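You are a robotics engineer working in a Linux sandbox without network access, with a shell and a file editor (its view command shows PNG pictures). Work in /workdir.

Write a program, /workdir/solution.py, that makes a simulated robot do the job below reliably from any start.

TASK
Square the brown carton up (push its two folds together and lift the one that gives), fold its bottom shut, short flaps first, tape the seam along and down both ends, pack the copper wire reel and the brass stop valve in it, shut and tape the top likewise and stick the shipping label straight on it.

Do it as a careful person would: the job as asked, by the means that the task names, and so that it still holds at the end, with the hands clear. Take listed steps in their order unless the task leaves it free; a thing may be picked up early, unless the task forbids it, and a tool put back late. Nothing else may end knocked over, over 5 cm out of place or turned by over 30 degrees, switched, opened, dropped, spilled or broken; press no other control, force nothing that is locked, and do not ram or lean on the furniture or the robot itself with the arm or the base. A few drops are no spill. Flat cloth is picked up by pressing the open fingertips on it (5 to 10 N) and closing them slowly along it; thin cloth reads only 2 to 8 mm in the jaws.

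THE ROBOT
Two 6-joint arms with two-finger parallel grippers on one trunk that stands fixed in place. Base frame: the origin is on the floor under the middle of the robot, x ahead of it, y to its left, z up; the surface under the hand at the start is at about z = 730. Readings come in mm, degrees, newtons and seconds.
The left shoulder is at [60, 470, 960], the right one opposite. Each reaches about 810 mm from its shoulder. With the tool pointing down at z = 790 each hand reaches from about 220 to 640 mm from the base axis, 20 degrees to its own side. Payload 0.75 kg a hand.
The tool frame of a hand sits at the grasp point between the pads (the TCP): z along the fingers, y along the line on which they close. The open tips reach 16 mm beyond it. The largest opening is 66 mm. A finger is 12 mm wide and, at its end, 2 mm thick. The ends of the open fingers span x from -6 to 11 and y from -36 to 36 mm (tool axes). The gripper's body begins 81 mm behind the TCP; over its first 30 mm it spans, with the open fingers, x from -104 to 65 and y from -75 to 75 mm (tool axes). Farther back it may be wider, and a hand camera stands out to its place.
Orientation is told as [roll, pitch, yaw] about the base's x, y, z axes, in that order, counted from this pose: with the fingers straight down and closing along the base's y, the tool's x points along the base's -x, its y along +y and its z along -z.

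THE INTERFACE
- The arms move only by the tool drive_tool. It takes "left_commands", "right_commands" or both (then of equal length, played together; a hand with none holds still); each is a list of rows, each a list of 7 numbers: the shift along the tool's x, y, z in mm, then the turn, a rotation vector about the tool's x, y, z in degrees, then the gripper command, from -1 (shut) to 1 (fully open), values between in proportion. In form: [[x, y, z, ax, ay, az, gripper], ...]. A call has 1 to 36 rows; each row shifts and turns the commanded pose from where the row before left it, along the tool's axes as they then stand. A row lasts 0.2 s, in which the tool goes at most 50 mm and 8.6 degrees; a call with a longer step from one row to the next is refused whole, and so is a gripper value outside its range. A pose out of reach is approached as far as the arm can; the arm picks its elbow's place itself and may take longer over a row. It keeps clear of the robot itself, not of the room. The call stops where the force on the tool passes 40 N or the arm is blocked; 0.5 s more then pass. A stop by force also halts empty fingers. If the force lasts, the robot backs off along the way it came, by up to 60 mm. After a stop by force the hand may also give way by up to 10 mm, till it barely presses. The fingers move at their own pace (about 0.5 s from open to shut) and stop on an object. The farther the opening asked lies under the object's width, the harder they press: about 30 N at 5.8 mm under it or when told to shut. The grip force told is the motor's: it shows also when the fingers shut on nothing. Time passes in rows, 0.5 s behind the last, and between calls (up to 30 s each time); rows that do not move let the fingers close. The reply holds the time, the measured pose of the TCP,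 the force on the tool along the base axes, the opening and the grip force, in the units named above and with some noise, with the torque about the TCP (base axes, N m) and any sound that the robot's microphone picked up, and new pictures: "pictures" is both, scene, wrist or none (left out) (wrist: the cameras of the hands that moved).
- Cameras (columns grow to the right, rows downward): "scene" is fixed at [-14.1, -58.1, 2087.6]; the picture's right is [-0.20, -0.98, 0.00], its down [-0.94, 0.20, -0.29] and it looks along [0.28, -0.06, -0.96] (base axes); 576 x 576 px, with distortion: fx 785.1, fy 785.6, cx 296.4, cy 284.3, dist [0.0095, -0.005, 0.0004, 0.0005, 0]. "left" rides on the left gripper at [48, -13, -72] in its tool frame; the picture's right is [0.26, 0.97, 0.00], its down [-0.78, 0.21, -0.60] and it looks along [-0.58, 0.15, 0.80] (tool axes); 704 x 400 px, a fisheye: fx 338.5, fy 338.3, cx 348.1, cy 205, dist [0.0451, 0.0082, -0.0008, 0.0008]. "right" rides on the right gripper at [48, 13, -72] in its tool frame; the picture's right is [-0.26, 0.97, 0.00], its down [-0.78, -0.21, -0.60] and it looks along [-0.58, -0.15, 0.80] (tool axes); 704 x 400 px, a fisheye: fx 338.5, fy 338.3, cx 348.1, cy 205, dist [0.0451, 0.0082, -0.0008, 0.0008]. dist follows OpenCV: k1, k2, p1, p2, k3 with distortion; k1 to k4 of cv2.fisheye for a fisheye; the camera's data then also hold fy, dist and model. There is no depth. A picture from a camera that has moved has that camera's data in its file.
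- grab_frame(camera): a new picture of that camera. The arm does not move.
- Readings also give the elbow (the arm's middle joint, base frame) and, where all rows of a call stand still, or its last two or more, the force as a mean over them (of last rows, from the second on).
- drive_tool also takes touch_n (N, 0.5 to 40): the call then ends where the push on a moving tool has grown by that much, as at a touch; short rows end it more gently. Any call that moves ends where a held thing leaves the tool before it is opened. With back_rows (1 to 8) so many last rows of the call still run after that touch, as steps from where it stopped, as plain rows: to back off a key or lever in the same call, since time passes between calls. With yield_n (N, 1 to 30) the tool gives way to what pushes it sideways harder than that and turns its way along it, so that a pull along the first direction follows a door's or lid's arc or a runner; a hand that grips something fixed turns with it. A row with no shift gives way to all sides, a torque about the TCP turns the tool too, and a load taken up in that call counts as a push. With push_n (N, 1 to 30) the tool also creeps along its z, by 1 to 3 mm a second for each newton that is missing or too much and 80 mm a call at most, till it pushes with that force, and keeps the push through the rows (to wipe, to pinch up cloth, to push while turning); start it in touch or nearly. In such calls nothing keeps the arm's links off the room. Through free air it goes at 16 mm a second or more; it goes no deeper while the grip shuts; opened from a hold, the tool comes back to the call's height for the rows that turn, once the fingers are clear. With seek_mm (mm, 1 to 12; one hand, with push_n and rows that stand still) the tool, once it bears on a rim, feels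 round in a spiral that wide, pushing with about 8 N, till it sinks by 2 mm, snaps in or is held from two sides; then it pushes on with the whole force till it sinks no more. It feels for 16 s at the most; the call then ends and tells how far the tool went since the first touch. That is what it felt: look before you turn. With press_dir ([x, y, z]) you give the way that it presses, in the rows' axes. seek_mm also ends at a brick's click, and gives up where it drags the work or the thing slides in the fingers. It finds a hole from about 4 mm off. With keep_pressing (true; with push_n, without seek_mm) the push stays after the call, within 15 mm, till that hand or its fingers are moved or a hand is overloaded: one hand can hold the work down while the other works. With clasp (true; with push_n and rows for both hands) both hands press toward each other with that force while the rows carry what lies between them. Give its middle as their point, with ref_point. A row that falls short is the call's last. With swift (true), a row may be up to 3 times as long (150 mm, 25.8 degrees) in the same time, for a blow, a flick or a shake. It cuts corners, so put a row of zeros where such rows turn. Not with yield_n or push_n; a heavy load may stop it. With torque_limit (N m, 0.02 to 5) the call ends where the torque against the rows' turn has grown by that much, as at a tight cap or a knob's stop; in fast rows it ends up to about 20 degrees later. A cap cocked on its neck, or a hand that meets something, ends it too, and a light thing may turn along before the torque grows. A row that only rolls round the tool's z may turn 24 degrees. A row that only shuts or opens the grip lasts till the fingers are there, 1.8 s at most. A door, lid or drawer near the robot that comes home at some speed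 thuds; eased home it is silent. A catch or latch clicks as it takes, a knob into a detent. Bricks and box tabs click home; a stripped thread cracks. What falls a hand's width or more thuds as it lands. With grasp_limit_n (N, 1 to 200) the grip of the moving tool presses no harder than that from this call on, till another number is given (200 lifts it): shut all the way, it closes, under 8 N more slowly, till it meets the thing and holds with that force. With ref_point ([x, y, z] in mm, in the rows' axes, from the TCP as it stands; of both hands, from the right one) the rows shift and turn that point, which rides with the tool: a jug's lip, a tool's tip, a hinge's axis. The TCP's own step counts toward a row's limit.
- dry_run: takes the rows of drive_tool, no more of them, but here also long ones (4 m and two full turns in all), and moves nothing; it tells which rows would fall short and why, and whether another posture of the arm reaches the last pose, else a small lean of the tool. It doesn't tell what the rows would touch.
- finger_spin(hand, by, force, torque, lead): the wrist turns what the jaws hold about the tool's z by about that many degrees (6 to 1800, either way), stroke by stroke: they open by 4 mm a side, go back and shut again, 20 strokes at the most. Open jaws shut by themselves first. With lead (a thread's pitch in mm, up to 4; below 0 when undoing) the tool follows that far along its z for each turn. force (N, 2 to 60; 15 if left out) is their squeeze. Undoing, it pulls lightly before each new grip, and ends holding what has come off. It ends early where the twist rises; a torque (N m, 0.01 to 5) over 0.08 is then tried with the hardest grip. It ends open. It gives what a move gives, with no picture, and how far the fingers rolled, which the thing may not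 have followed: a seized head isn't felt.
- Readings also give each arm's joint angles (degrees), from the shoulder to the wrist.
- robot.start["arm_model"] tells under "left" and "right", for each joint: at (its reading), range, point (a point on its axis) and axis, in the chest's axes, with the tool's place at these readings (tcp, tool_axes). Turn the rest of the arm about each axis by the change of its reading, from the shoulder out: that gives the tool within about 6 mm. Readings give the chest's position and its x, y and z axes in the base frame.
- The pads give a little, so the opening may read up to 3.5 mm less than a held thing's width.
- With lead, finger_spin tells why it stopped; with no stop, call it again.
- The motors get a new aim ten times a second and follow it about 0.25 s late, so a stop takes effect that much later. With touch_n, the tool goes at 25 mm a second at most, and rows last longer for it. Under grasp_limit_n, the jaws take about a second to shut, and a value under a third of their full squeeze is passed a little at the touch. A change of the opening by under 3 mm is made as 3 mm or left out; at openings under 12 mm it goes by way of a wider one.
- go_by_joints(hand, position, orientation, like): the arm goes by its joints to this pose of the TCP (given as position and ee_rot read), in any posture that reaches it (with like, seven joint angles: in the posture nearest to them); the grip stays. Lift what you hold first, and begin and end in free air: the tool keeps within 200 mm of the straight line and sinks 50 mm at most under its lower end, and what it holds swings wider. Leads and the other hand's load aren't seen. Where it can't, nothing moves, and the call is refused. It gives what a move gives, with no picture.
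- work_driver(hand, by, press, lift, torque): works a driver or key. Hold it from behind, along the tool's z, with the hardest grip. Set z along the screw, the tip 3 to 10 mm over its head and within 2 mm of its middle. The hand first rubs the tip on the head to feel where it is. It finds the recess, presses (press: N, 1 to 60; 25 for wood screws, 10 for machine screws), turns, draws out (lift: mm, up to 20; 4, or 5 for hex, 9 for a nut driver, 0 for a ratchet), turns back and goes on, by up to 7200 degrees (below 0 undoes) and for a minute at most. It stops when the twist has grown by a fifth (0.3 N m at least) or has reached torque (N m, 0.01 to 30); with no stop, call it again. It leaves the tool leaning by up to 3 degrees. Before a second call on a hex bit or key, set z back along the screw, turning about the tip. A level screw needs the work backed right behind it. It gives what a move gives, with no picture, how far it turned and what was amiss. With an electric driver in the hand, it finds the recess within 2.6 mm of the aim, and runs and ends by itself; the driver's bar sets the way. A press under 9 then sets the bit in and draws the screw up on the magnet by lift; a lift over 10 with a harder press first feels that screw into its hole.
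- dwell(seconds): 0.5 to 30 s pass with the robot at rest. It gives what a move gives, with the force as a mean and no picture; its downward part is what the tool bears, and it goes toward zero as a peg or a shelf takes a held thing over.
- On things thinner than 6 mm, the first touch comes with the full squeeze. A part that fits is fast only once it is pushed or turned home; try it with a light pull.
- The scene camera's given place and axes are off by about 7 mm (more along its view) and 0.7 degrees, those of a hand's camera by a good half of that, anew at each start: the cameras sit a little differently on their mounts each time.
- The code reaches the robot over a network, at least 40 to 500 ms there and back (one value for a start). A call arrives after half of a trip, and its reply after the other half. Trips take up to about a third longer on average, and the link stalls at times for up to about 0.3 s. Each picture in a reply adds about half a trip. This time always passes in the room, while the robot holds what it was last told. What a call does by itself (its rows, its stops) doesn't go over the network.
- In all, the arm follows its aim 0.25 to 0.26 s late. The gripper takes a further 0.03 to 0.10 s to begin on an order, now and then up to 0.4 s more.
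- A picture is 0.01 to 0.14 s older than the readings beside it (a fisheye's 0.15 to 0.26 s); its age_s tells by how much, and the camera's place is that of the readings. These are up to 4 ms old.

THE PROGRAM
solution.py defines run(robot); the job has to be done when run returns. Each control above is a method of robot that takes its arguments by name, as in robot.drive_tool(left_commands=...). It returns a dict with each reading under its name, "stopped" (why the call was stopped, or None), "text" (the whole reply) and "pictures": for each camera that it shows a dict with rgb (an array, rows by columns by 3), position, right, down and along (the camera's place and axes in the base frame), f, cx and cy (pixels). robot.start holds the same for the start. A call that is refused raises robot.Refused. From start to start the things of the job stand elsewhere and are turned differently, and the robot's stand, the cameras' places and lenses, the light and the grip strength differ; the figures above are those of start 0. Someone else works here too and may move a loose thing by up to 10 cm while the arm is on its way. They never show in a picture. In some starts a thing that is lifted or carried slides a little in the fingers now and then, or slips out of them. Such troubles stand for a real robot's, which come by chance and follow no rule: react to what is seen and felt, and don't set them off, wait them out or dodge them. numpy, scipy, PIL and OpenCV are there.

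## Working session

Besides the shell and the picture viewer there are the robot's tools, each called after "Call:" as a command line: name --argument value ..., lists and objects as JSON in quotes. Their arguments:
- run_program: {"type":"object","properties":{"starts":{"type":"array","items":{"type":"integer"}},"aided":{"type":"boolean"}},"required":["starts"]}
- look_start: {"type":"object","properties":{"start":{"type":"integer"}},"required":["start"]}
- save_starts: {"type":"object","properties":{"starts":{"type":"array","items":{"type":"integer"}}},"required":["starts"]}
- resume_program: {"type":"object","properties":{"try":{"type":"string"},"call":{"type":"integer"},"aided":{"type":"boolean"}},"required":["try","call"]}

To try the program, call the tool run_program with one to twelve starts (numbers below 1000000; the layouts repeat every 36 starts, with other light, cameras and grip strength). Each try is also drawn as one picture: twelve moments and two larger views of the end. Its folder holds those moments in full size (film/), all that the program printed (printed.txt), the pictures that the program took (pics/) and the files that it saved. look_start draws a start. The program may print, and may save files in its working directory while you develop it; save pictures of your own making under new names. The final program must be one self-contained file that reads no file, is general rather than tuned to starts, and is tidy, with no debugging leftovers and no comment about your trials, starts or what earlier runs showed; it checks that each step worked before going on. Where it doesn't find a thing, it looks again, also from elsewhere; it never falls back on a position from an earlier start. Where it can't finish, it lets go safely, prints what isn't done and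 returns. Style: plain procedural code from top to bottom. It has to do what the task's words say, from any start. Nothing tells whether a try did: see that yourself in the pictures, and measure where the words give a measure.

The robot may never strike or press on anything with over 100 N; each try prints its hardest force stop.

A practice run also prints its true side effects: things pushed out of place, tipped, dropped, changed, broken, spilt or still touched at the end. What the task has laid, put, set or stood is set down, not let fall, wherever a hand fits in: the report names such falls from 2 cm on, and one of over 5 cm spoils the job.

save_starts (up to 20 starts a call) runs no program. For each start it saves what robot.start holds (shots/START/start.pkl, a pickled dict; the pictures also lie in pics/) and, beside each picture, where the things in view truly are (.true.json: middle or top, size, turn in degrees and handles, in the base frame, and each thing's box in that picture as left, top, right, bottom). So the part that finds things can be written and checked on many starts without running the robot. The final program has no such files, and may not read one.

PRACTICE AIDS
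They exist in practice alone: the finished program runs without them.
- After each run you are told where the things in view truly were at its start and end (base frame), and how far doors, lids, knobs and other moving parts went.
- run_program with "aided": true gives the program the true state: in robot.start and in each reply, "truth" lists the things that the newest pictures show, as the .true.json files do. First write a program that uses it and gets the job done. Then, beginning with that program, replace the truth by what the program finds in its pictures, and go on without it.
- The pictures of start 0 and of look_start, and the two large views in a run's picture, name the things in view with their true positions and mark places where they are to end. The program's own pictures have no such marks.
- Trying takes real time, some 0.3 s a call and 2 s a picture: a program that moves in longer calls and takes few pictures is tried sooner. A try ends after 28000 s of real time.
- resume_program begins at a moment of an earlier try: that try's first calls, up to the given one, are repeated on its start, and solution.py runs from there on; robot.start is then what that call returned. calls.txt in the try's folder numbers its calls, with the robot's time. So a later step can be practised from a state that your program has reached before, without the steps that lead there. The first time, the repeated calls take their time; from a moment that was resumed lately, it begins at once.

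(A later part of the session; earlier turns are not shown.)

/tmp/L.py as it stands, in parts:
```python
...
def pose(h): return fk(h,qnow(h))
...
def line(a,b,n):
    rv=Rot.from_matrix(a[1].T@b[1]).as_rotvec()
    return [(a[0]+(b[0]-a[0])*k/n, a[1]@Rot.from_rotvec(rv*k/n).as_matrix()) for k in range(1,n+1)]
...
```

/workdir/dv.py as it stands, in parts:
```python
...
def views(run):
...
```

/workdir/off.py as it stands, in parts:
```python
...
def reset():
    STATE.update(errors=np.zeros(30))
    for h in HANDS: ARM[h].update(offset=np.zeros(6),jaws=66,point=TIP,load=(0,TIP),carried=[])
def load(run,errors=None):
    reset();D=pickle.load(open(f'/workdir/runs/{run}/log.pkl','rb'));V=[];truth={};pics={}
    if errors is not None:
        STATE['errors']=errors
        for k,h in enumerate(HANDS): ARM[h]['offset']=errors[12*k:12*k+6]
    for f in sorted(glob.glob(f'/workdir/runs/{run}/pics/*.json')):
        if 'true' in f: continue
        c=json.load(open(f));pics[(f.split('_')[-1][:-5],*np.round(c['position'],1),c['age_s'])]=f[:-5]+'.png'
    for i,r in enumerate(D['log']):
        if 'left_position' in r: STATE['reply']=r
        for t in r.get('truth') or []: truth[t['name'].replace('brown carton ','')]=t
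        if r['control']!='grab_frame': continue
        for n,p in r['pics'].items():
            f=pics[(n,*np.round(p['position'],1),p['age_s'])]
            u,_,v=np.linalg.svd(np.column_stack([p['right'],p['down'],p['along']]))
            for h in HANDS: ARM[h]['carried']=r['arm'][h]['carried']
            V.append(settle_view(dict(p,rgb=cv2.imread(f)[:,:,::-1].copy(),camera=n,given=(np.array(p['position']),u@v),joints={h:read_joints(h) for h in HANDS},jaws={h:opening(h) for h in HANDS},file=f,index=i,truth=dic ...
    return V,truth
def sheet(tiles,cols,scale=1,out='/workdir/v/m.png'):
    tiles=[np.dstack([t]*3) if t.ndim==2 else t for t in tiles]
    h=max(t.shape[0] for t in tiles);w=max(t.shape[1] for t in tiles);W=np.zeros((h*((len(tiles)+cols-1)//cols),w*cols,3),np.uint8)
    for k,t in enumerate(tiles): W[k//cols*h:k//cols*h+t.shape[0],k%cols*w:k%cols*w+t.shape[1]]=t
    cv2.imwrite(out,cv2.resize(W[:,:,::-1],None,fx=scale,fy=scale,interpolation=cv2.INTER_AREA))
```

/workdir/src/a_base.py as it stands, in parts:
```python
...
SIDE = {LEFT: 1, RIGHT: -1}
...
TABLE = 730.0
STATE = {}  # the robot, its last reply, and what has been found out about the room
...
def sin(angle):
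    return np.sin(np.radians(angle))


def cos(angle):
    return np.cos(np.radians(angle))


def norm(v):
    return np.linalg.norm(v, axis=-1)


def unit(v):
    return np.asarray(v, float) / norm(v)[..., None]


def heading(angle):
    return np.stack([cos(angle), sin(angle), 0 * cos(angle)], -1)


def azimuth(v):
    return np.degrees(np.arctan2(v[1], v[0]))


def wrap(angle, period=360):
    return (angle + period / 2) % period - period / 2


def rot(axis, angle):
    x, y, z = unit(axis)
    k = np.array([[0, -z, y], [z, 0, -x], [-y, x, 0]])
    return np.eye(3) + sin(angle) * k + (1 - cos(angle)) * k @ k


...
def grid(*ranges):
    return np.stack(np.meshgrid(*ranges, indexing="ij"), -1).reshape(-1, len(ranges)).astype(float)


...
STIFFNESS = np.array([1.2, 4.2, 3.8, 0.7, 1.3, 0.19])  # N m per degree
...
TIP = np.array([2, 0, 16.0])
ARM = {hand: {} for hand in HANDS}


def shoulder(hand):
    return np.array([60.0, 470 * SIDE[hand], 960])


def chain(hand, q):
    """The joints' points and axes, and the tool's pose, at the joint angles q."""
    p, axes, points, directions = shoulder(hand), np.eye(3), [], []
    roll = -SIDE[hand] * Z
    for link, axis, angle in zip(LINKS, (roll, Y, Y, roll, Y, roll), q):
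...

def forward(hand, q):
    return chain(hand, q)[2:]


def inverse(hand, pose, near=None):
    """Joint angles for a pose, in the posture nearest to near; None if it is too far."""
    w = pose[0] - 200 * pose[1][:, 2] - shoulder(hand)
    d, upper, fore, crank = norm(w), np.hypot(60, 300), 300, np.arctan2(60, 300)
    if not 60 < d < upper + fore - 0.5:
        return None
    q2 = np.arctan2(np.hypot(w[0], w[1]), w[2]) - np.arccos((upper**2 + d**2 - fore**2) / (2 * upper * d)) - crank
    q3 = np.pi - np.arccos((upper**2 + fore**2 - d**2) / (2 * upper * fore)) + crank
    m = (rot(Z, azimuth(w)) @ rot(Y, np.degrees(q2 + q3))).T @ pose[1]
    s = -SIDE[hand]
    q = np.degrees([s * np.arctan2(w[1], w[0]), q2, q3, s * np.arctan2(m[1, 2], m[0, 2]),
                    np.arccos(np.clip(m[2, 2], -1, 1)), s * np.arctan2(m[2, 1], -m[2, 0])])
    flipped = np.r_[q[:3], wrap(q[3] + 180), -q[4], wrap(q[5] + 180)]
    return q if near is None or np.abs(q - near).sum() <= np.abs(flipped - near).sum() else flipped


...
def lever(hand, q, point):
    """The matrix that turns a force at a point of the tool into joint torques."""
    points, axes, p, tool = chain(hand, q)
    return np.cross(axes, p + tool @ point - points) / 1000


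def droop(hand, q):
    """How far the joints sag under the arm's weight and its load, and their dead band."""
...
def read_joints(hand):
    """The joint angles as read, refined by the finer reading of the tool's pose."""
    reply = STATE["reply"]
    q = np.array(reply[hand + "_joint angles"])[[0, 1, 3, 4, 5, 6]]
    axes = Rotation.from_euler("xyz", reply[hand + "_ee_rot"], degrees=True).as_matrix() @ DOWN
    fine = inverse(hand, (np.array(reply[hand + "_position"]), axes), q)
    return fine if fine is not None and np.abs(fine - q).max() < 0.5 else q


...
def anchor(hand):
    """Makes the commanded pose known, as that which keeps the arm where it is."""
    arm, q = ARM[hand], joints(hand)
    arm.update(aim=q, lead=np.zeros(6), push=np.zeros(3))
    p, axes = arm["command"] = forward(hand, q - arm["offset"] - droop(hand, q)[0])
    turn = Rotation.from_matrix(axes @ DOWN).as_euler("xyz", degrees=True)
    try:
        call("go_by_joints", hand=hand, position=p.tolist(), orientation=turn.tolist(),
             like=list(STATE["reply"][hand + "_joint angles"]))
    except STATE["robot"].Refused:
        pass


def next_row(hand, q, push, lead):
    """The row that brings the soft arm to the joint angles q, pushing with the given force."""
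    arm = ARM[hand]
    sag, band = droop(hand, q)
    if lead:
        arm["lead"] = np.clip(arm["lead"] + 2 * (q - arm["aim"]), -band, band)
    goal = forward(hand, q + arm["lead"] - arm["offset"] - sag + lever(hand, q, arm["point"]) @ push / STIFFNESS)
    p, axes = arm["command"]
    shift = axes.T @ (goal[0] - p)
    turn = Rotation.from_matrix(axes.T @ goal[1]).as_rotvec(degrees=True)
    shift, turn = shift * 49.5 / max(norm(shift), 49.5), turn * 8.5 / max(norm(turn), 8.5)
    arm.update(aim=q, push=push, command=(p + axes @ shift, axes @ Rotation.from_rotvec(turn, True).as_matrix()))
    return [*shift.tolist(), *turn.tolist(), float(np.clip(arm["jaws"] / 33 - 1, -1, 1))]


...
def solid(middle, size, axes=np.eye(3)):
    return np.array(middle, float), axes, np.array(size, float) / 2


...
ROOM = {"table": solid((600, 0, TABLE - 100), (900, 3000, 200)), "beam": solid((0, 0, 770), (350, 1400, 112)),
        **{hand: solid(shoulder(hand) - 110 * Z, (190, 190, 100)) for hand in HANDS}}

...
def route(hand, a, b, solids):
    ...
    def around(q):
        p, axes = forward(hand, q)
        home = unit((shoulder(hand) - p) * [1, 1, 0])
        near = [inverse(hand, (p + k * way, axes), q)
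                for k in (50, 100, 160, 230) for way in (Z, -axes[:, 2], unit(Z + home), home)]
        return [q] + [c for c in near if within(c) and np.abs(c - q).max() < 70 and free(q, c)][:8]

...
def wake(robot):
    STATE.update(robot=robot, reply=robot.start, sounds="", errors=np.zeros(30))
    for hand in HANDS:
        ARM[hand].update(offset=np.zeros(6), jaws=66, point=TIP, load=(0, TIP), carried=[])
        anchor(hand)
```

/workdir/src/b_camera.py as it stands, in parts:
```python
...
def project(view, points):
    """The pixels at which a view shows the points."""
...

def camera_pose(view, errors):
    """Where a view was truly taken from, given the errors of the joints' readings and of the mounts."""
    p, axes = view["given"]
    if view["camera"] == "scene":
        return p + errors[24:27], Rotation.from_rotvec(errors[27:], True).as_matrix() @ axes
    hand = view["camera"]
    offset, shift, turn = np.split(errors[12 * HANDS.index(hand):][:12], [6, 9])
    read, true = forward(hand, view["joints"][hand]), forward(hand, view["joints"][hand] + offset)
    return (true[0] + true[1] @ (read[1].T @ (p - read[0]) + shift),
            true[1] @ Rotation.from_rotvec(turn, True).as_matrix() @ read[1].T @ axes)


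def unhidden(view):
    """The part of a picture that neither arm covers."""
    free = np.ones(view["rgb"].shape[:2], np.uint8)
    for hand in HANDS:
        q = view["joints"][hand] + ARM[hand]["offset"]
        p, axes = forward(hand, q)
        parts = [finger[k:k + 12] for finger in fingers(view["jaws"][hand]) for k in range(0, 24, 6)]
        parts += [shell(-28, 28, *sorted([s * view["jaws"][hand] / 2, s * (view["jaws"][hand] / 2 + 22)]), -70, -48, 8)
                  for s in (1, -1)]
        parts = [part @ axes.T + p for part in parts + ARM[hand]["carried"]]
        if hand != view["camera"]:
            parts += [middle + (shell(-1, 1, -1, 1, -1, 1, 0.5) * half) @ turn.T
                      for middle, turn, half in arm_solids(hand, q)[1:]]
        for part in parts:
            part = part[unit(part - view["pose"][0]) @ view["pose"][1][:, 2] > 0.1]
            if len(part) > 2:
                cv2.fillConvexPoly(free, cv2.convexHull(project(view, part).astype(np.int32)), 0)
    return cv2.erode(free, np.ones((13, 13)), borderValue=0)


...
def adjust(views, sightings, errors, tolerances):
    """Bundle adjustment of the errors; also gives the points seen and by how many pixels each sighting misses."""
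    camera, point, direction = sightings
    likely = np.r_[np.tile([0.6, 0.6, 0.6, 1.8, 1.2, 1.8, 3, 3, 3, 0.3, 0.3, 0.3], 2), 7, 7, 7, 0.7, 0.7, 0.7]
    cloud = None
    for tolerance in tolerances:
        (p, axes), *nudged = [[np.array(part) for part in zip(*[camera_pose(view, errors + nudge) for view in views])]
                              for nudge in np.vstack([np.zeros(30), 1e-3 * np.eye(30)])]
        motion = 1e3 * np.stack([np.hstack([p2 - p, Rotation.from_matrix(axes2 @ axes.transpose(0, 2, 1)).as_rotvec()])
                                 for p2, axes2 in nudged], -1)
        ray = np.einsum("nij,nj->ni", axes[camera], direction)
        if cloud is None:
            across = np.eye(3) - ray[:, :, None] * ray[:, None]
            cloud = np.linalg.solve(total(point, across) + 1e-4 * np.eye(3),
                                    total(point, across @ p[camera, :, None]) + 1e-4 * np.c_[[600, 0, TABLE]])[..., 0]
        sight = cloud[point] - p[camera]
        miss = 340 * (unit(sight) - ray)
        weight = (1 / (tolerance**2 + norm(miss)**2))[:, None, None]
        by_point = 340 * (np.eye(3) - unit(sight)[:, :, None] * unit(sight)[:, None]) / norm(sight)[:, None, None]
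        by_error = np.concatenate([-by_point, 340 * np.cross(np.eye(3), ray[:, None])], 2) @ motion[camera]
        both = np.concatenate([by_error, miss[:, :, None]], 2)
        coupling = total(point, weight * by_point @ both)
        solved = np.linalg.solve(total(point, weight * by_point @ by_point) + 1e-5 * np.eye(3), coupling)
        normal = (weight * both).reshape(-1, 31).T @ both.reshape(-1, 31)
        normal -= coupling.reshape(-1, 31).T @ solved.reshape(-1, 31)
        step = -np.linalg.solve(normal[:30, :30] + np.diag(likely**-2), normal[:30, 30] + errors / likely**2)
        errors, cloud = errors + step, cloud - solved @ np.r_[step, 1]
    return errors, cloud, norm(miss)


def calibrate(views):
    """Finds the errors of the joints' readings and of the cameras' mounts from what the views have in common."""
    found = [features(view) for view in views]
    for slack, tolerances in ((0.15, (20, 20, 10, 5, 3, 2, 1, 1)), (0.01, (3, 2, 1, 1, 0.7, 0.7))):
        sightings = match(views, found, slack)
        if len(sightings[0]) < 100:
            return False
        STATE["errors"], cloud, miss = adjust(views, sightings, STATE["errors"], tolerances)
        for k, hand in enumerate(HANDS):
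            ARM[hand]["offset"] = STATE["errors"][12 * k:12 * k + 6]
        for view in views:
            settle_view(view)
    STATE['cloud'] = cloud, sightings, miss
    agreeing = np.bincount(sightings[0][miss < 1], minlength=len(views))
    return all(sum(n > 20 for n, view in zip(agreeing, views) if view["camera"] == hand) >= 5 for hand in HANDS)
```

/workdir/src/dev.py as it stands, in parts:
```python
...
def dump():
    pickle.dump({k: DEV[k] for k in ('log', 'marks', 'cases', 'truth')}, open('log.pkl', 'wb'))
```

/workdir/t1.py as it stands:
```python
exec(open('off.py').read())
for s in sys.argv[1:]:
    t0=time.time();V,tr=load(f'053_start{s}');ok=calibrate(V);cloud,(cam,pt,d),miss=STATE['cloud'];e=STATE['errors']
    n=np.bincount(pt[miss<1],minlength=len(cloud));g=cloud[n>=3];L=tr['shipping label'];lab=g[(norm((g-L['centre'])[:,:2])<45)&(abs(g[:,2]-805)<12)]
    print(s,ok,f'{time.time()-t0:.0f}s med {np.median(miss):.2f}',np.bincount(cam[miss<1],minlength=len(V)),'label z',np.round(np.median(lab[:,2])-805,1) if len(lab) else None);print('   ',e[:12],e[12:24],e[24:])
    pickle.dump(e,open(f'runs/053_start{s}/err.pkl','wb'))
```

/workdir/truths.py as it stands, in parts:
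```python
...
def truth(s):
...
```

```bash
cd /workdir && python3 - <<'E'
s=open('src/a_base.py').read()
s=s.replace('''ARM = {hand: {} for hand in HANDS}


def shoulder(hand):
    return np.array([60.0, 470 * SIDE[hand], 960])


def chain(hand, q):
    """The joints' points and axes, and the tool's pose, at the joint angles q."""
    p, axes, points, directions = shoulder(hand), np.eye(3), [], []
''','''SHOULDER = {hand: (np.array([60.0, 470 * SIDE[hand], 960]), np.eye(3)) for hand in HANDS}  # as the readings have it
ARM = {hand: {} for hand in HANDS}


def chain(hand, q, shoulder=None):
    """The joints' points and axes, and the tool's pose, at the joint angles q."""
    (p, axes), points, directions = shoulder or ARM[hand]["shoulder"], [], []
''').replace('''def forward(hand, q):
    return chain(hand, q)[2:]


def inverse(hand, pose, near=None):
    """Joint angles for a pose, in the posture nearest to near; None if it is too far."""
    w = pose[0] - 200 * pose[1][:, 2] - shoulder(hand)
''','''def forward(hand, q, shoulder=None):
    return chain(hand, q, shoulder)[2:]


def inverse(hand, pose, near=None, shoulder=None):
    """Joint angles for a pose, in the posture nearest to near; None if it is too far."""
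    p, axes = shoulder or ARM[hand]["shoulder"]
    w = (pose[0] - 200 * pose[1][:, 2] - p) @ axes
''').replace("m = (rot(Z, azimuth(w)) @","m = (axes @ rot(Z, azimuth(w)) @").replace('''axes), q)
    return fine''','''axes), q, SHOULDER[hand])
    return fine''').replace('''droop(hand, q)[0])
    turn''','''droop(hand, q)[0], SHOULDER[hand])
    turn''').replace('''    goal = forward(hand, q + arm["lead"] - arm["offset"] - sag + lever(hand, q, arm["point"]) @ push / STIFFNESS)
''','''    beyond = lever(hand, q, arm["point"]) @ push / STIFFNESS
    goal = forward(hand, q + arm["lead"] - arm["offset"] - sag + beyond, SHOULDER[hand])
''').replace("solid(shoulder(hand) - 110","solid(SHOULDER[hand][0] - 110").replace("unit((shoulder(hand) - p)","unit((SHOULDER[hand][0] - p)").replace("errors=np.zeros(30)","errors=np.zeros(42)").replace("ARM[hand].update(offset=np.zeros(6), jaws","ARM[hand].update(offset=np.zeros(6), shoulder=SHOULDER[hand], jaws")
open('src/a_base.py','w').write(s)
s=open('src/b_camera.py').read()
a=s.index('def camera_pose');b=s.index('def unhidden')
s=s[:a]+'''def displaced(pose, error):
    return pose[0] + error[:3], Rotation.from_rotvec(error[3:], degrees=True).as_matrix() @ pose[1]


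def camera_pose(view, errors):
    """Where a view was truly taken from. The errors are those of each arm's joints, shoulder and camera mount,
    and those of the scene camera, six of each."""
    if view["camera"] == "scene":
        return displaced(view["given"], errors[36:])
    hand = view["camera"]
    offset, shoulder, mount = errors[:36].reshape(2, 3, 6)[HANDS.index(hand)]
    p, axes = forward(hand, view["joints"][hand], SHOULDER[hand])
    mount = displaced((axes.T @ (view["given"][0] - p), axes.T @ view["given"][1]), mount)
    p, axes = forward(hand, view["joints"][hand] + offset, displaced(SHOULDER[hand], shoulder))
    return p + axes @ mount[0], axes @ mount[1]


def adopt(errors):
    STATE["errors"] = errors
    for hand, (offset, shoulder, _) in zip(HANDS, errors[:36].reshape(2, 3, 6)):
        ARM[hand].update(offset=offset, shoulder=displaced(SHOULDER[hand], shoulder))


'''+s[b:]
s=s.replace('''np.r_[np.tile([0.6, 0.6, 0.6, 1.8, 1.2, 1.8, 3, 3, 3, 0.3, 0.3, 0.3], 2), 7, 7, 7, 0.7, 0.7, 0.7]''','''np.r_[np.tile(np.r_[0.7, 0.4, 0.4, 2, 1.2, 1.8, np.repeat([2, 0.3, 4, 0.3], 3)], 2), np.repeat([6, 0.5], 3)]''')
s=s.replace("np.vstack([np.zeros(30), 1e-3 * np.eye(30)])","1e-3 * np.eye(43, 42, -1)").replace("-1, 31)","-1, 43)").replace("normal[:30, :30]","normal[:42, :42]").replace("normal[:30, 30]","normal[:42, 42]")
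s=s.replace('''        STATE["errors"], cloud, miss = adjust(views, sightings, STATE["errors"], tolerances)
        for k, hand in enumerate(HANDS):
            ARM[hand]["offset"] = STATE["errors"][12 * k:12 * k + 6]
''','''        errors, cloud, miss = adjust(views, sightings, STATE["errors"], tolerances)
        adopt(errors)
''').replace("[:1500]","[:1000]")
open('src/b_camera.py','w').write(s)
s=open('off.py').read()
s=s.replace("STATE.update(errors=np.zeros(30))","adopt(np.zeros(42))").replace("""    if errors is not None:
        STATE['errors']=errors
        for k,h in enumerate(HANDS): ARM[h]['offset']=errors[12*k:12*k+6]
""","    if errors is not None: adopt(errors)\n")
open('off.py','w').write(s)
s=open('t1.py').read().replace(";print('   ',e[:12],e[12:24],e[24:])","").replace("np.bincount(cam[miss<1],minlength=len(V))","np.bincount(cam[miss<1],minlength=len(V)).min(),e[:6],e[18:24]")
open('t1.py','w').write(s)
E
sed -i "s/q=ns\['inverse'\](h,s.p\[h\],\(.*\))$/q=ns['inverse'](h,s.p[h],\1,ns['SHOULDER'][h])/" fake2.py
export OMP_NUM_THREADS=1 OPENBLAS_NUM_THREADS=1; python3 t1.py 1 4 8 12 16 21 > /tmp/o1 & python3 t1.py 23 24 25 26 32 34 > /tmp/o2; wait; cat /tmp/o1 /tmp/o2
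cat > t3.py <<'E'
exec(open('off.py').read())
import matplotlib
E
cat > t3.py <<'E'
exec(open('off.py').read())
def ortho(v,z,x0,x1,y0,y1,res):
    G=grid(np.arange(x1,x0,-res),np.arange(y1,y0,-res),[z]).reshape(len(np.arange(x1,x0,-res)),-1,3);uv=project(v,G).astype(np.float32)
    return cv2.remap(v['rgb'],uv,None,cv2.INTER_LINEAR),cv2.remap(v['free'],uv,None,cv2.INTER_NEAREST)
tiles=[]
for s in (23,8,12,24):
    run=f'053_start{s}';V,tr=load(run,pickle.load(open(f'runs/{run}/err.pkl','rb')))
    I,M=map(np.array,zip(*[ortho(v,735,150,750,-700,500,1.4) for v in V]));I=I.astype(float);I[M==0]=np.nan
    tiles.append(np.nan_to_num(np.nanmedian(I,0)).astype(np.uint8))
t=[]
for v in V[:2]+V[10:11]:
    im=v['rgb'].copy();im[v['free']==0]//=np.array([1,2,2],np.uint8);t.append(cv2.resize(im,None,fx=.6,fy=.6))
tiles.append(np.hstack(t[:2]));tiles.append(t[2])
sheet(tiles,2)
E
python3 t3.py 2>&1 | grep -v Warn | tail -3
```

```text
1 True 16s med 0.33 126 [-0.1  0.1 -0.2  1.1  0.1  1.4] [-0.3 -0.3  0.1  0.9  0.5 -2.2] label z 1.1
4 True 15s med 0.30 122 [-0.2  0.3  0.4 -0.  -1.   3.7] [-0.1  0.1 -0.   0.8 -1.5  0.2] label z -2.5
8 True 18s med 0.31 132 [-1.   0.5 -0.1  3.5  0.6 -0.4] [ 0.3  0.8  0.  -0.7 -0.1 -0.1] label z -2.4
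12 True 16s med 0.32 138 [-0.6 -0.4 -0.1  3.3  0.3 -0.5] [-1.1  0.4  0.1  3.6  1.2 -1.8] label z -0.1
16 True 15s med 0.25 95 [-0.3 -0.3 -0.   0.8 -0.6  1.7] [ 0.4  0.4 -0.1 -1.7 -0.8  0.1] label z 1.7
21 True 14s med 0.28 117 [-0.8 -0.6  0.2  1.4  0.7 -0.9] [ 0.5 -0.2  0.  -0.3 -1.7 -0.7] label z 1.1
23 True 15s med 0.24 74 [-1.6 -0.2 -0.   3.6  2.6 -2.2] [-0.3  0.2 -0.4  3.3 -1.6 -1.1] label z 2.5
24 True 17s med 0.31 173 [ 0.3  0.3  0.   0.2 -1.3 -1.9] [-1.1 -0.4  0.2  3.1  1.   0.9] label z -0.4
25 True 20s med 0.32 141 [-0.1  0.1 -0.3  0.6 -1.   0.9] [-1.1 -0.5  0.4  3.5 -1.   1.4] label z 2.7
26 True 15s med 0.29 78 [ 0.5 -0.2 -0.4 -1.2  0.4  0.2] [-0.3  0.4  0.1  0.7  1.   0.1] label z 0.4
32 True 17s med 0.30 184 [-0.2 -0.1 -0.1  0.7  0.  -0.7] [-0.6  0.2  0.6  2.3 -1.3  2.7] label z -1.4
34 True 14s med 0.26 90 [-0.4 -0.7  0.2  0.4  1.  -0.6] [-0.5  0.2 -0.   2.7 -0.4  0.5] label z 1.0
  tiles.append(np.nan_to_num(np.nanmedian(I,0)).astype(np.uint8))
```

View /workdir/v/m.png

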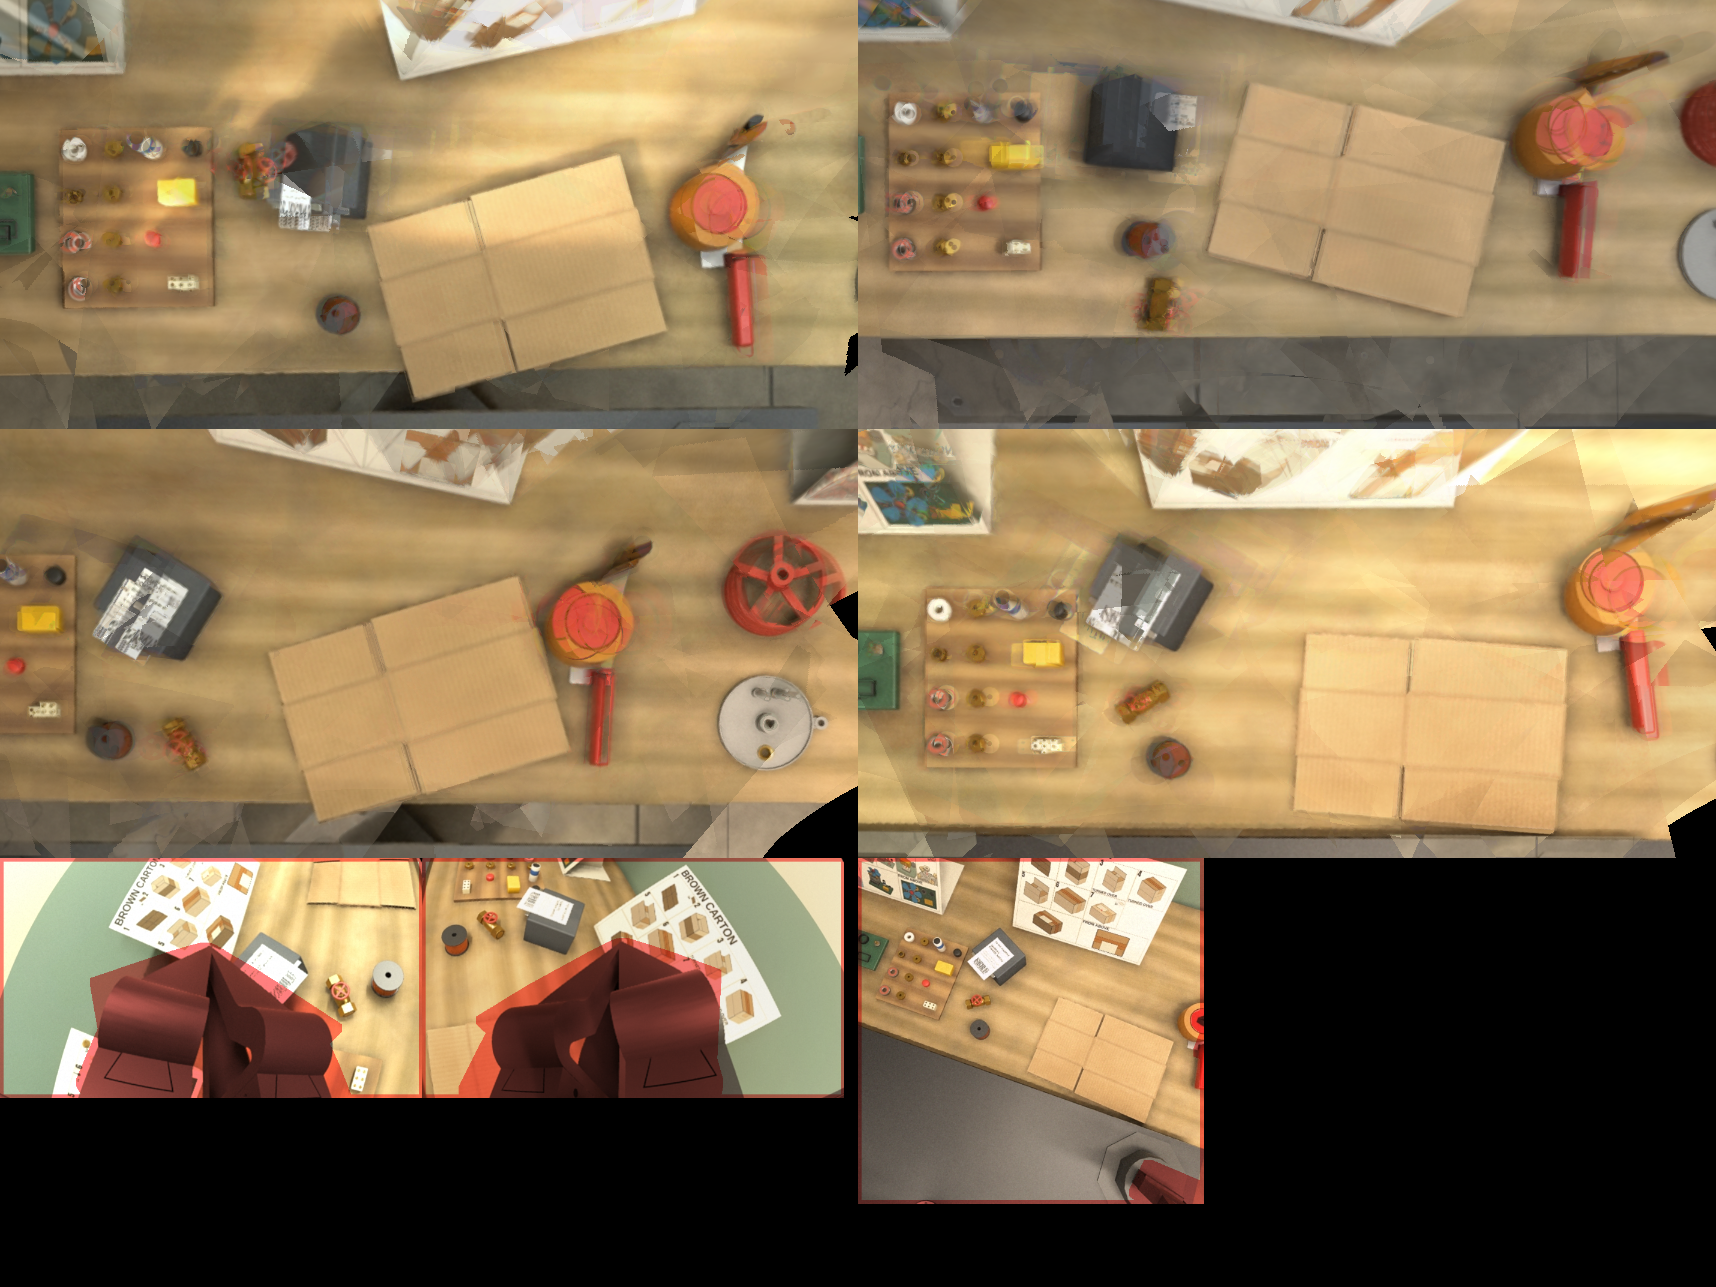

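```bash
cd /workdir && cat > t4.py <<'E'
exec(open('off.py').read())
def ring(c,r,z,n=24): return np.array(c[:2]+[0] if isinstance(c,list) else [*c[:2],0])+r*heading(np.arange(n)*360/n)+z*Z
def sample(v,P):
    uv=project(v,P).round().astype(int);H,W=v['free'].shape;ok=(uv>=0).all(1)&(uv<[W,H]).all(1);uv=uv[ok];uv=uv[v['free'][uv[:,1],uv[:,0]]>0];return np.log(v['rgb'][uv[:,1],uv[:,0]]+8.)
D={}
for s in (1,4,8,12,16,21,23,24,25,26,32,34):
    run=f'053_start{s}';V,tr=load(run,pickle.load(open(f'runs/{run}/err.pkl','rb')))
    G=grid(np.arange(300,640,12),np.arange(-560,300,12),[730]);ref={c:np.median(np.vstack([sample(v,G) for v in V if v['camera']==c]),0) for c in('left','right','scene')}
    C=lambda n:np.array(tr[n]['centre']);w=tr['back wall'];P={'card':ring(C('back wall'),40,743),'reel':ring(C('copper wire reel'),18,768),'wheel':ring(C('brass stop valve'),14,771),'label':np.array([C('shipping label')+33*k*heading(tr['shipping label']['yaw'])+j*heading(tr['shipping label']['yaw']+90) for k in(1,-1) for j in range(-50,50,10)]),
      'feeder':np.array([C('label feeder')+38*Z+48*k*heading(tr['label feeder']['yaw'])+j*heading(tr['label feeder']['yaw']+90) for k in(1,-1) for j in range(-30,50,10)]),
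      'brass':np.array([C('brass stop valve')+k*heading(tr['brass stop valve']['yaw']) for k in(-30,-26,-22,22,26,30)]),'table':grid(np.arange(610,640,10),np.arange(-350,-250,20),[730])}
    if 'red tape gun' in tr:
        g=tr['red tape gun'];a=heading(g['yaw']);b=np.cross(a,Z);o=C('red tape gun');P['hub']=ring(o+35*a-7.5*b,26,783);P['roll']=ring(o+35*a-7.5*b,47,783);P['handle']=np.array([o+17*b+k*a+16*Z for k in range(-140,-40,10)])
    P['board']=np.array([C('terminal block')+[k,-22,-8] for k in range(0,110,10)])
    for n,p in P.items():
        for v in V:
            if (v['pose'][0]-p.mean(0))[2]<.5*norm(v['pose'][0]-p.mean(0)): continue
            x=sample(v,p)
            if len(x)>4: x=np.median(x-ref[v['camera']],0);D.setdefault(n,[]).append([x.mean(),x[0]-x[1],x[2]-x[1]])
    print(s,*[np.exp(r).round()-8 for r in ref.values()])
for n,d in D.items(): print(f'{n:7}',len(d),*[(np.percentile(np.array(d)[:,k],[3,20,50,80,97])*100).astype(int) for k in range(3)])
E
python3 t4.py
```

```text
1 [187. 174. 134.] [188. 161. 116.] [251. 206. 144.]
4 [240. 199. 151.] [206. 177. 136.] [183. 160. 125.]
8 [199. 164. 122.] [172. 145. 107.] [162. 137. 102.]
12 [159. 129.  86.] [188. 148.  98.] [176. 145.  95.]
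16 [220. 181. 127.] [192. 151. 103.] [187. 154. 103.]
21 [212. 179. 129.] [179. 140.  93.] [172. 139.  94.]
23 [185. 151. 108.] [184. 155. 106.] [186. 152. 104.]
24 [235. 201. 138.] [220. 177. 115.] [215. 171. 111.]
25 [219. 176. 121.] [225. 178. 117.] [191. 156. 106.]
26 [203. 173. 124.] [196. 169. 120.] [233. 196. 139.]
32 [195. 164. 116.] [205. 165. 113.] [166. 141. 100.]
34 [201. 165. 117.] [169. 141.  96.] [158. 126.  83.]
card    92 [-3  3 10 19 29] [-11  -1   1   2   3] [-3 -1  0  0  5]
reel    81 [-74 -60 -46 -27   0] [-18 -16 -15 -14 -12] [24 26 28 29 30]
wheel   84 [-72 -42 -28 -14   0] [ 9 30 42 52 62] [-15   1   6  11  16]
label   110 [25 34 42 53 62] [-22 -20 -18 -16 -14] [24 28 32 35 39]
feeder  107 [-59 -42 -33 -21 -15] [-23 -20 -19 -17 -15] [27 29 32 34 35]
brass   75 [-75 -47 -21  13  39] [-18 -13   4   9  23] [-52 -47 -38  -5  24]
table   87 [-12  -3   5  15  33] [-11  -4  -2  -1   0] [-3 -1  0  1  4]
hub     74 [-37 -25 -16  -8  -2] [40 53 61 71 80] [16 19 21 23 25]
roll    80 [-21 -11  -3   4  10] [-2  9 14 17 21] [-54 -43 -24 -16  -9]
handle  55 [-36 -20 -11   6  18] [20 32 53 71 75] [13 20 24 26 29]
board   81 [-38 -25 -16  -8   0] [-8  4  5  7  8] [-9 -6 -3 -1 20]
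```

```bash
cd /workdir && cat > t5.py <<'E'
exec(open('off.py').read())
import warnings;warnings.simplefilter('ignore')
def plane(V,o,a,ra,rb,res,steep=.75):
    b=np.cross(Z,a);A,B=np.meshgrid(np.arange(*ra,res),np.arange(rb[1],rb[0],-res));G=o+A[...,None]*a+B[...,None]*b;I=[]
    for v in V:
        if v['camera']=='scene':continue
        uv=project(v,G).astype(np.float32);i=cv2.remap(v['rgb'],uv,None,cv2.INTER_CUBIC).astype(np.float32);d=v['pose'][0]-G
        i[(cv2.remap(v['free'],uv,None,cv2.INTER_NEAREST)==0)|(unit(d)[...,2]<steep)]=np.nan;I.append(i)
    im=np.nan_to_num(np.nanmedian(I,0)).astype(np.uint8)
    for i in range(-300,400,10):
        if ra[0]<i<ra[1]: x=int((i-ra[0])/res);cv2.line(im,(x,0),(x,12 if i%50==0 else 5),(0,0,255) if i else (255,0,0))
        if rb[0]<i<rb[1]: y=int((rb[1]-i)/res);cv2.line(im,(0,y),(12 if i%50==0 else 5,y),(0,0,255) if i else (255,0,0))
    return im
run='053_start1';V,tr=load(run,pickle.load(open(f'runs/{run}/err.pkl','rb')));c=tr['brown carton']
a=plane(V,np.array([*c['centre'][:2],743]),heading(c['yaw']),(-130,280),(-145,145),.4)
T=[]
for n,z,ra,rb in(('red tape gun',784,(-170,170),(-80,80)),('shipping label',806,(-80,80),(-80,100)),('brass stop valve',755,(-50,50),(-40,40))):
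    c=tr[n];T.append(plane(V,np.array([*c['centre'][:2],z]),heading(c['yaw']),ra,rb,.5,.7))
W=np.zeros((a.shape[0],700,3),np.uint8);W[:320,:680]=T[0];W[330:690,:320]=T[1];W[330:490,340:540]=T[2]
sheet([np.hstack([a,W])],1)
E
python3 t5.py && echo ok
```

```text
ok
```

View /workdir/v/m.png

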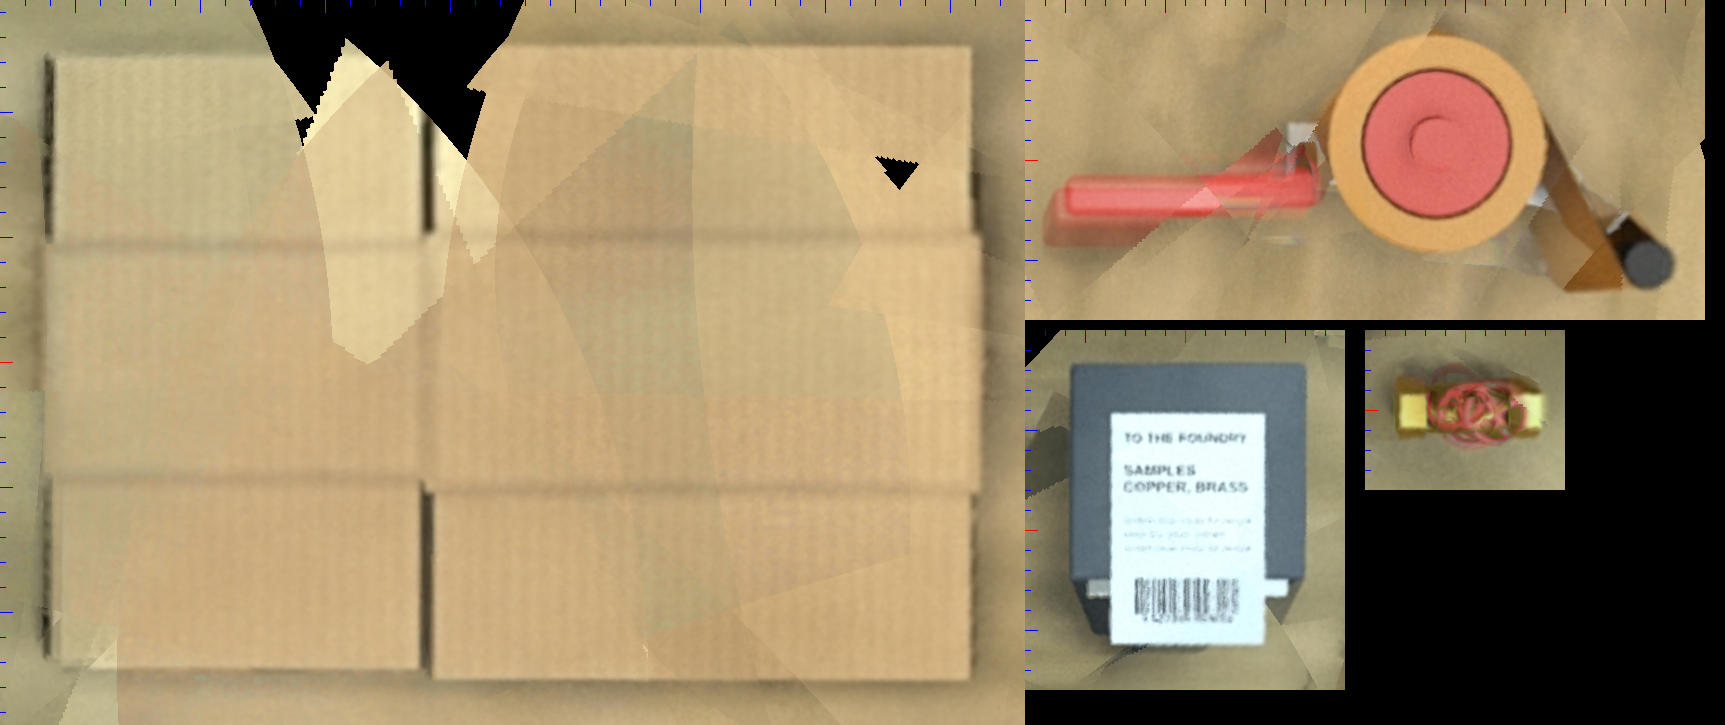

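```bash
cd /workdir && cat > src/c_find.py <<'E'


# ---------------------------------------------------------------- finding things
# A shape is a list of marks (cue, weight, points, tangents) in the thing's own axes, and the solids that hide them.
# A place is (x, y, z, yaw).

def sample(picture, pixels):
    flat = pixels.reshape(-1, 2).astype(np.float32)
    padded = np.resize(flat, (len(flat) // 1000 + 1, 1000, 2))
    values = cv2.remap(picture, padded, None, cv2.INTER_LINEAR)
    return values.reshape(-1, *picture.shape[2:])[:len(flat)].reshape(pixels.shape[:-1] + picture.shape[2:])


def brightness(view):
    return np.log(cv2.GaussianBlur(view["rgb"].astype(np.float32), (0, 0), 0.7) + 8)


def learn_colours(views):
    """Notes the table's colour in each camera; all colours are judged against it."""
    points = grid(np.arange(300, 640, 10), np.arange(-560, 300, 10), [TABLE])
    for camera in (*HANDS, "scene"):
        colours = [sample(brightness(view), project(view, points))[sample(view["free"], project(view, points)) > 0]
                   for view in views if view["camera"] == camera]
        STATE[camera + " colour"] = np.median(np.vstack(colours), 0)


def ramp(value, start, end):
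    return np.clip((value - start) / (end - start), 0, 1)


def edge_map(view):
    """Thin edges, each as the cosine and sine of twice its direction."""
    gx, gy = (cv2.Sobel(brightness(view), cv2.CV_32F, k, 1 - k, scale=1 / 8) for k in (1, 0))
    twice = np.dstack([(gy * gy - gx * gx).mean(2), -2 * (gx * gy).mean(2)])
    power = norm(twice) + 1e-12
    angle = np.arctan2(twice[..., 1], twice[..., 0]) / 2
    here, across = np.dstack(np.indices(power.shape)[::-1]), np.dstack([-np.sin(angle), np.cos(angle)])
    crest = (power >= sample(power, here + across)) & (power > sample(power, here - across)) & (view["free"] > 0)
    return twice * (crest / (power + 0.012**2))[..., None]


def cue_map(view, cue, blur):
    """How far each pixel shows a cue, blurred over so many pixels."""
    maps = view.setdefault("maps", {})
    if not maps:
        r, g, b = np.moveaxis(brightness(view) - STATE[view["camera"] + " colour"], -1, 0)
        grey, light = ramp(b - r, 0.2, 0.35), ramp((r + g + b) / 3, 0, 0.2)
        maps.update(red=ramp(r - g, 0.15, 0.35), yellow=ramp(g - b, 0.08, 0.22), grey=grey, white=grey * light,
                    dark=grey * (1 - light), edge=edge_map(view))
    if (cue, blur) not in maps:
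        smooth = cv2.GaussianBlur(maps[cue].astype(np.float32), (0, 0), blur)
        maps[cue, blur] = np.tanh(3.5 * blur * smooth) if cue == "edge" else smooth
    return maps[cue, blur]


def hidden(points, eye, solids):
    covered = np.zeros(len(points), bool)
    for middle, axes, half in solids:
        start, way = (points - middle) @ axes, (eye - points) @ axes + 1e-9
        bounds = np.sort([(0.4 - half - start) / way, (half - 0.4 - start) / way], axis=0)
        covered |= np.maximum(bounds[0].max(1), 0) < np.minimum(bounds[1].min(1), 1)
    return covered


def agreement(views, shape, places, blur):
    """How well the views show a shape at each of the places, from 0 to 1; the blur is in mm."""
    marks, solids = shape
    middle = places.mean(0)
    turns = Rotation.from_rotvec(places[:, 3:] * Z, degrees=True).as_matrix().transpose(0, 2, 1)
    sums = np.zeros((len(marks), 2, len(places)))
    for view in views:
        eye = (view["pose"][0] - middle[:3]) @ rot(Z, middle[3])
        for k, (cue, _, points, tangents) in enumerate(marks):
            seen = ~hidden(points, eye, solids)
            if not seen.any():
                continue
            spots = points[seen] @ turns + places[:, None, :3]
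            pixels = project(view, spots)
            scale = view["f"] / norm(eye - points.mean(0))
            value = sample(cue_map(view, cue, 1.5 ** round(np.log(max(blur * scale, 1)) / np.log(1.5))), pixels)
            if tangents is not None:
                u, v = np.moveaxis(unit(project(view, spots + tangents[seen] @ turns) - pixels + 1e-9), -1, 0)
                value = value[..., 0] * (u * u - v * v) + value[..., 1] * 2 * u * v
            weight = sample(view["free"], pixels) * scale / len(points)
            sums[k] += (weight * value).sum(1), weight.sum(1)
    weights = np.array([mark[1] for mark in marks])
    return weights @ (sums[:, 0] / (sums[:, 1] + 0.15)) / weights[weights > 0].sum()


def refine(views, shape, place, step, turn):
    """Climbs from a place to the best one near it, in ever finer steps."""
    while True:
        for _ in range(4):
            places = place + grid([0, -1, 1], [0, -1, 1], [0], [0, -1, 1]) * [step, step, 0, turn]
            scores = agreement(views, shape, places, step)
            place = places[scores.argmax()]
            if scores.argmax() == 0:
                break
        if step < 0.6:
            return place, scores.max()
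        step, turn = step / 2, turn / 2


def search(views, shape, near, span, swing, step=8):
    """The best place for a shape within span (x, y) and swing of a given one, and its score."""
    turn = min(25, np.degrees(1.3 * step / max(norm(mark[2][:, :2]).max() for mark in shape[0])))
    steps = [np.arange(-(reach // k), reach // k + 1) * k for reach, k in zip([*span, swing], (step, step, turn))]
    shifts = grid(steps[0], steps[1], [0], [0])
    places = [near + shifts + [0, 0, 0, yaw] for yaw in steps[2]]
    sparse = [(cue, weight, points[::3], None if tangents is None else tangents[::3])
              for cue, weight, points, tangents in shape[0]], shape[1]
    scores = np.hstack([agreement(views, sparse, batch, step / 2) for batch in places])
    places, found = np.vstack(places), []
    for _ in range(3):
        best = places[scores.argmax()]
        found.append(refine(views, shape, best, step / 2, turn / 2 * (swing > 0)))
        scores[norm((places - best) * [1, 1, 0, step / turn]) < 2.5 * step] = -1
    return max(found, key=lambda pair: pair[1])


def patch(cue, weight, xs, ys, z):
    return cue, weight, grid(xs, ys, [z]), None


def ring(cue, weight, radius, z, middle=(0, 0)):
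    angles = np.arange(0, 360, 15)
    tangents = heading(angles + 90) if cue == "edge" else None
    return cue, weight, radius * heading(angles) + [*middle, z], tangents


def lines(weight, segments, pitch=8):
    counts = [max(1, round(norm(np.subtract(b, a)) / pitch)) for a, b in segments]
    points = [np.linspace(a, b, 2 * n + 1)[1::2] for (a, b), n in zip(segments, counts)]
    return "edge", weight, np.vstack(points), np.repeat([unit(np.subtract(b, a)) for a, b in segments], counts, 0)


def rectangle(x0, x1, y0, y1, z):
    corners = [(x0, y0, z), (x1, y0, z), (x1, y1, z), (x0, y1, z)]
    return list(zip(corners, corners[1:] + corners[:1]))


def flat_carton():
    """The flat carton: x from its left fold at -112 to its right one at 262."""
    cuts, creases = [((-112, -47, 6), (-112, 47, 6)), ((262, -51, 13), (262, 51, 13))], [((40, -47, 13), (40, 47, 13))]
    for s in (1, -1):
        for (x0, z0), (x1, z1), hinge in (((-108, 8), (38, 13), 47), ((43, 13), (258.5, 13), 51)):
            corners = [(x, s * y, z) for x, y, z in ((x0, hinge, z0), (x0, hinge + 76, z0), (x1, hinge + 76, z1),
                                                     (x1, hinge, z1))]
            cuts += zip(corners, corners[1:])
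            creases.append((corners[0], corners[3]))
    return [lines(3, cuts), lines(1, creases)], []


LABEL_MARGIN = np.r_[-35:-31:2, 33:37:2]
VALVE_ENDS = np.r_[-33:-18:4, 21:36:4]
SHAPES = {
    "carton": flat_carton(),
    "reel": ([ring("grey", 1, 12, 38), ring("grey", 2, 22, 38), ring("grey", -2, 35, 38), ring("edge", 3, 27, 38),
              ring("red", 1, 5, 17)], []),
    "valve": ([ring("red", 3, 14, 39), ring("red", -2, 24, 39), ring("edge", 2, 16, 39),
               patch("yellow", 3, VALVE_ENDS, [-7, 0, 7], 19), patch("yellow", -2, VALVE_ENDS, [-26, 26], 19)], []),
    "gun": ([ring("red", 2, 30, 53, (36, 8)), ring("yellow", 1, 46, 53, (36, 8)), ring("red", -1, 46, 53, (36, 8)),
             ring("edge", 2, 37.5, 53, (36, 8)), ring("edge", 1, 55, 53, (36, 8)), ring("edge", 1, 12.5, 53, (141, -51)),
             patch("red", 2, np.arange(-145, -30, 10), [-22, -13], 45), lines(1, rectangle(-152, -25, -27, -8, 44))], []),
    "label": ([patch("white", 2, LABEL_MARGIN, np.arange(-50, 55, 10), 75), lines(3, rectangle(-38, 38, -57, 57, 75)),
               patch("dark", 1, [-48, 48], np.arange(-15, 75, 8), 75), patch("dark", 1, np.arange(-40, 45, 8), [68], 75),
               patch("white", -1, np.arange(-40, 45, 8), [-66, 66], 75)], []),
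}
REGIONS = {  # where to search first: the middle, and how far from it in x, y and yaw
    "carton": ((430, -100, TABLE, -90), (170, 230), 50), "gun": ((480, -470, TABLE, 0), (180, 270), 50),
    "reel": ((420, 150, TABLE, 0), (220, 320), 0), "valve": ((420, 150, TABLE, 0), (220, 320), 90),
    "label": ((530, 150, TABLE, -90), (180, 240), 60),
}


def best_views(views, place, count):
    """The views that show a place best: nearest, most from above and least covered."""
    points = place[:3] + grid(*[np.arange(-60, 61, 20)] * 2, [30])
    worth = [sample(view["free"], project(view, points)).mean() * view["f"] * (view["pose"][0] - place[:3])[2]
             / norm(view["pose"][0] - place[:3])**2 for view in views]
    return [views[k] for k in np.argsort(worth)[::-1][:count] if worth[k] > 0]
E
cat > t6.py <<'E'
exec(open('off.py').read())
N={'carton':'brown carton','gun':'red tape gun','reel':'copper wire reel','valve':'brass stop valve','label':'shipping label'}
from truths import truth
for s in sys.argv[1:]:
    run=f'053_start{s}';V,tr=load(run,pickle.load(open(f'runs/{run}/err.pkl','rb')));learn_colours(V);out=f'{s:>2}';tr.setdefault('brown carton',truth(int(s))['brown carton']);F={}
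    for n in SHAPES:
        t0=time.time();near,span,swing=REGIONS[n];p,sc=search(V,SHAPES[n],np.array(near,float),span,swing,12 if n in('carton','gun') else 9);t=tr.get(N[n]);F[n]=p
        d=np.r_[p[:2]-t['centre'][:2],wrap(p[3]-t['yaw'],180)*(n!='reel')] if t else p[[0,1,3]]
        out+=f' | {n} {d} {sc:.2f} {time.time()-t0:.0f}s'
    print(out);pickle.dump(F,open(f'runs/{run}/found.pkl','wb'))
E
export OMP_NUM_THREADS=1 OPENBLAS_NUM_THREADS=1; python3 t6.py 1 4 8 12 16 21 > /tmp/o1 & python3 t6.py 23 24 25 26 32 34 > /tmp/o2; wait; cat /tmp/o1 /tmp/o2 | tr -s ' '
```

```text
 1 | carton [ 0.9 0. -0.3] 0.69 14s | reel [ 0.6 -0.9 0. ] 0.73 1s | valve [ 0.5 -0.6 5.1] 0.78 4s | gun [ 0.2 -0.2 -0.4] 0.81 6s | label [ 1.6 -0.9 -0.5] 0.81 5s
 4 | carton [1.8 3.4 0.1] 0.55 14s | reel [ 3.1 0.6 -0. ] 0.64 1s | valve [ 2.8 2.1 -1. ] 0.59 3s | gun [ 3.8 4.2 -0. ] 0.80 6s | label [1.5 2.2 0. ] 0.79 4s
 8 | carton [-3.4 3.9 -0.2] 0.50 14s | reel [-2.6 0. 0. ] 0.61 1s | valve [-2.6 -0.3 1. ] 0.66 3s | gun [-1.5 3.2 0. ] 0.77 6s | label [-3.3 1.3 0.2] 0.79 4s
12 | carton [-2.2 -0.2 -0.7] 0.69 13s | reel [-1.8 -0.1 0. ] 0.72 1s | valve [-1.2 -0.4 4.9] 0.75 4s | gun [-3.9 -0.5 -0.4] 0.84 6s | label [-1.3 -2.1 -0.2] 0.89 4s
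16 | carton [ 2.9 0.2 -0.3] 0.69 14s | reel [3.6 0.1 0. ] 0.75 1s | valve [ 3. 0.1 -1. ] 0.76 4s | gun [2. 1. 0.4] 0.85 7s | label [ 3.1 0. -0.2] 0.85 4s
21 | carton [2.1 3.1 0.6] 0.71 15s | reel [ 0.2 1.9 -0. ] 0.73 1s | valve [1.7 1.9 4.3] 0.75 5s | gun [6.4 2.5 0.4] 0.85 6s | label [0.1 2.4 0.4] 0.85 4s
23 | carton [1.1 5.1 0.5] 0.74 15s | reel [-0.8 3.4 -0. ] 0.76 2s | valve [-2.7 5.6 -2. ] 0.70 4s | gun [6.6 5.8 0.5] 0.84 6s | label [-1.4 5.4 0.7] 0.82 5s
24 | carton [-1.4 -0.5 -0.4] 0.66 14s | reel [ 1.4 -1.8 0. ] 0.71 1s | valve [ 0.6 -1.1 7.1] 0.69 3s | gun [-3. -2.1 -0.3] 0.75 6s | label [-0.1 -2. 0.3] 0.86 5s
25 | carton [ 4.5 -0.5 0.3] 0.73 14s | reel [3.7 0.8 0. ] 0.79 1s | valve [4.6 0.1 4.3] 0.75 4s | gun [ 3.8 -0.4 -0.4] 0.82 6s | label [ 5.9 -0.9 -0. ] 0.78 4s
26 | carton [-1.4 0. -0. ] 0.66 14s | reel [-0.4 -2.1 0. ] 0.73 1s | valve [-0.2 -1. -6. ] 0.75 4s | gun [-1.8 -0.8 0.1] 0.82 6s | label [-0.6 -2.1 -0.4] 0.85 5s
32 | carton [ 0.9 1.8 -0.4] 0.59 14s | reel [0.6 1.3 0. ] 0.64 1s | valve [ 0.6 1. -8.1] 0.71 3s | gun [2.1 3.4 0.3] 0.84 6s | label [1.4 0.9 0.5] 0.87 5s
34 | carton [-0.1 2.8 0.6] 0.69 18s | reel [-2.3 2.2 0. ] 0.77 1s | valve [-1.2 2.6 5. ] 0.72 4s | gun [2.8 2.2 0.7] 0.85 6s | label [-1.8 2. 0.7] 0.84 4s
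```

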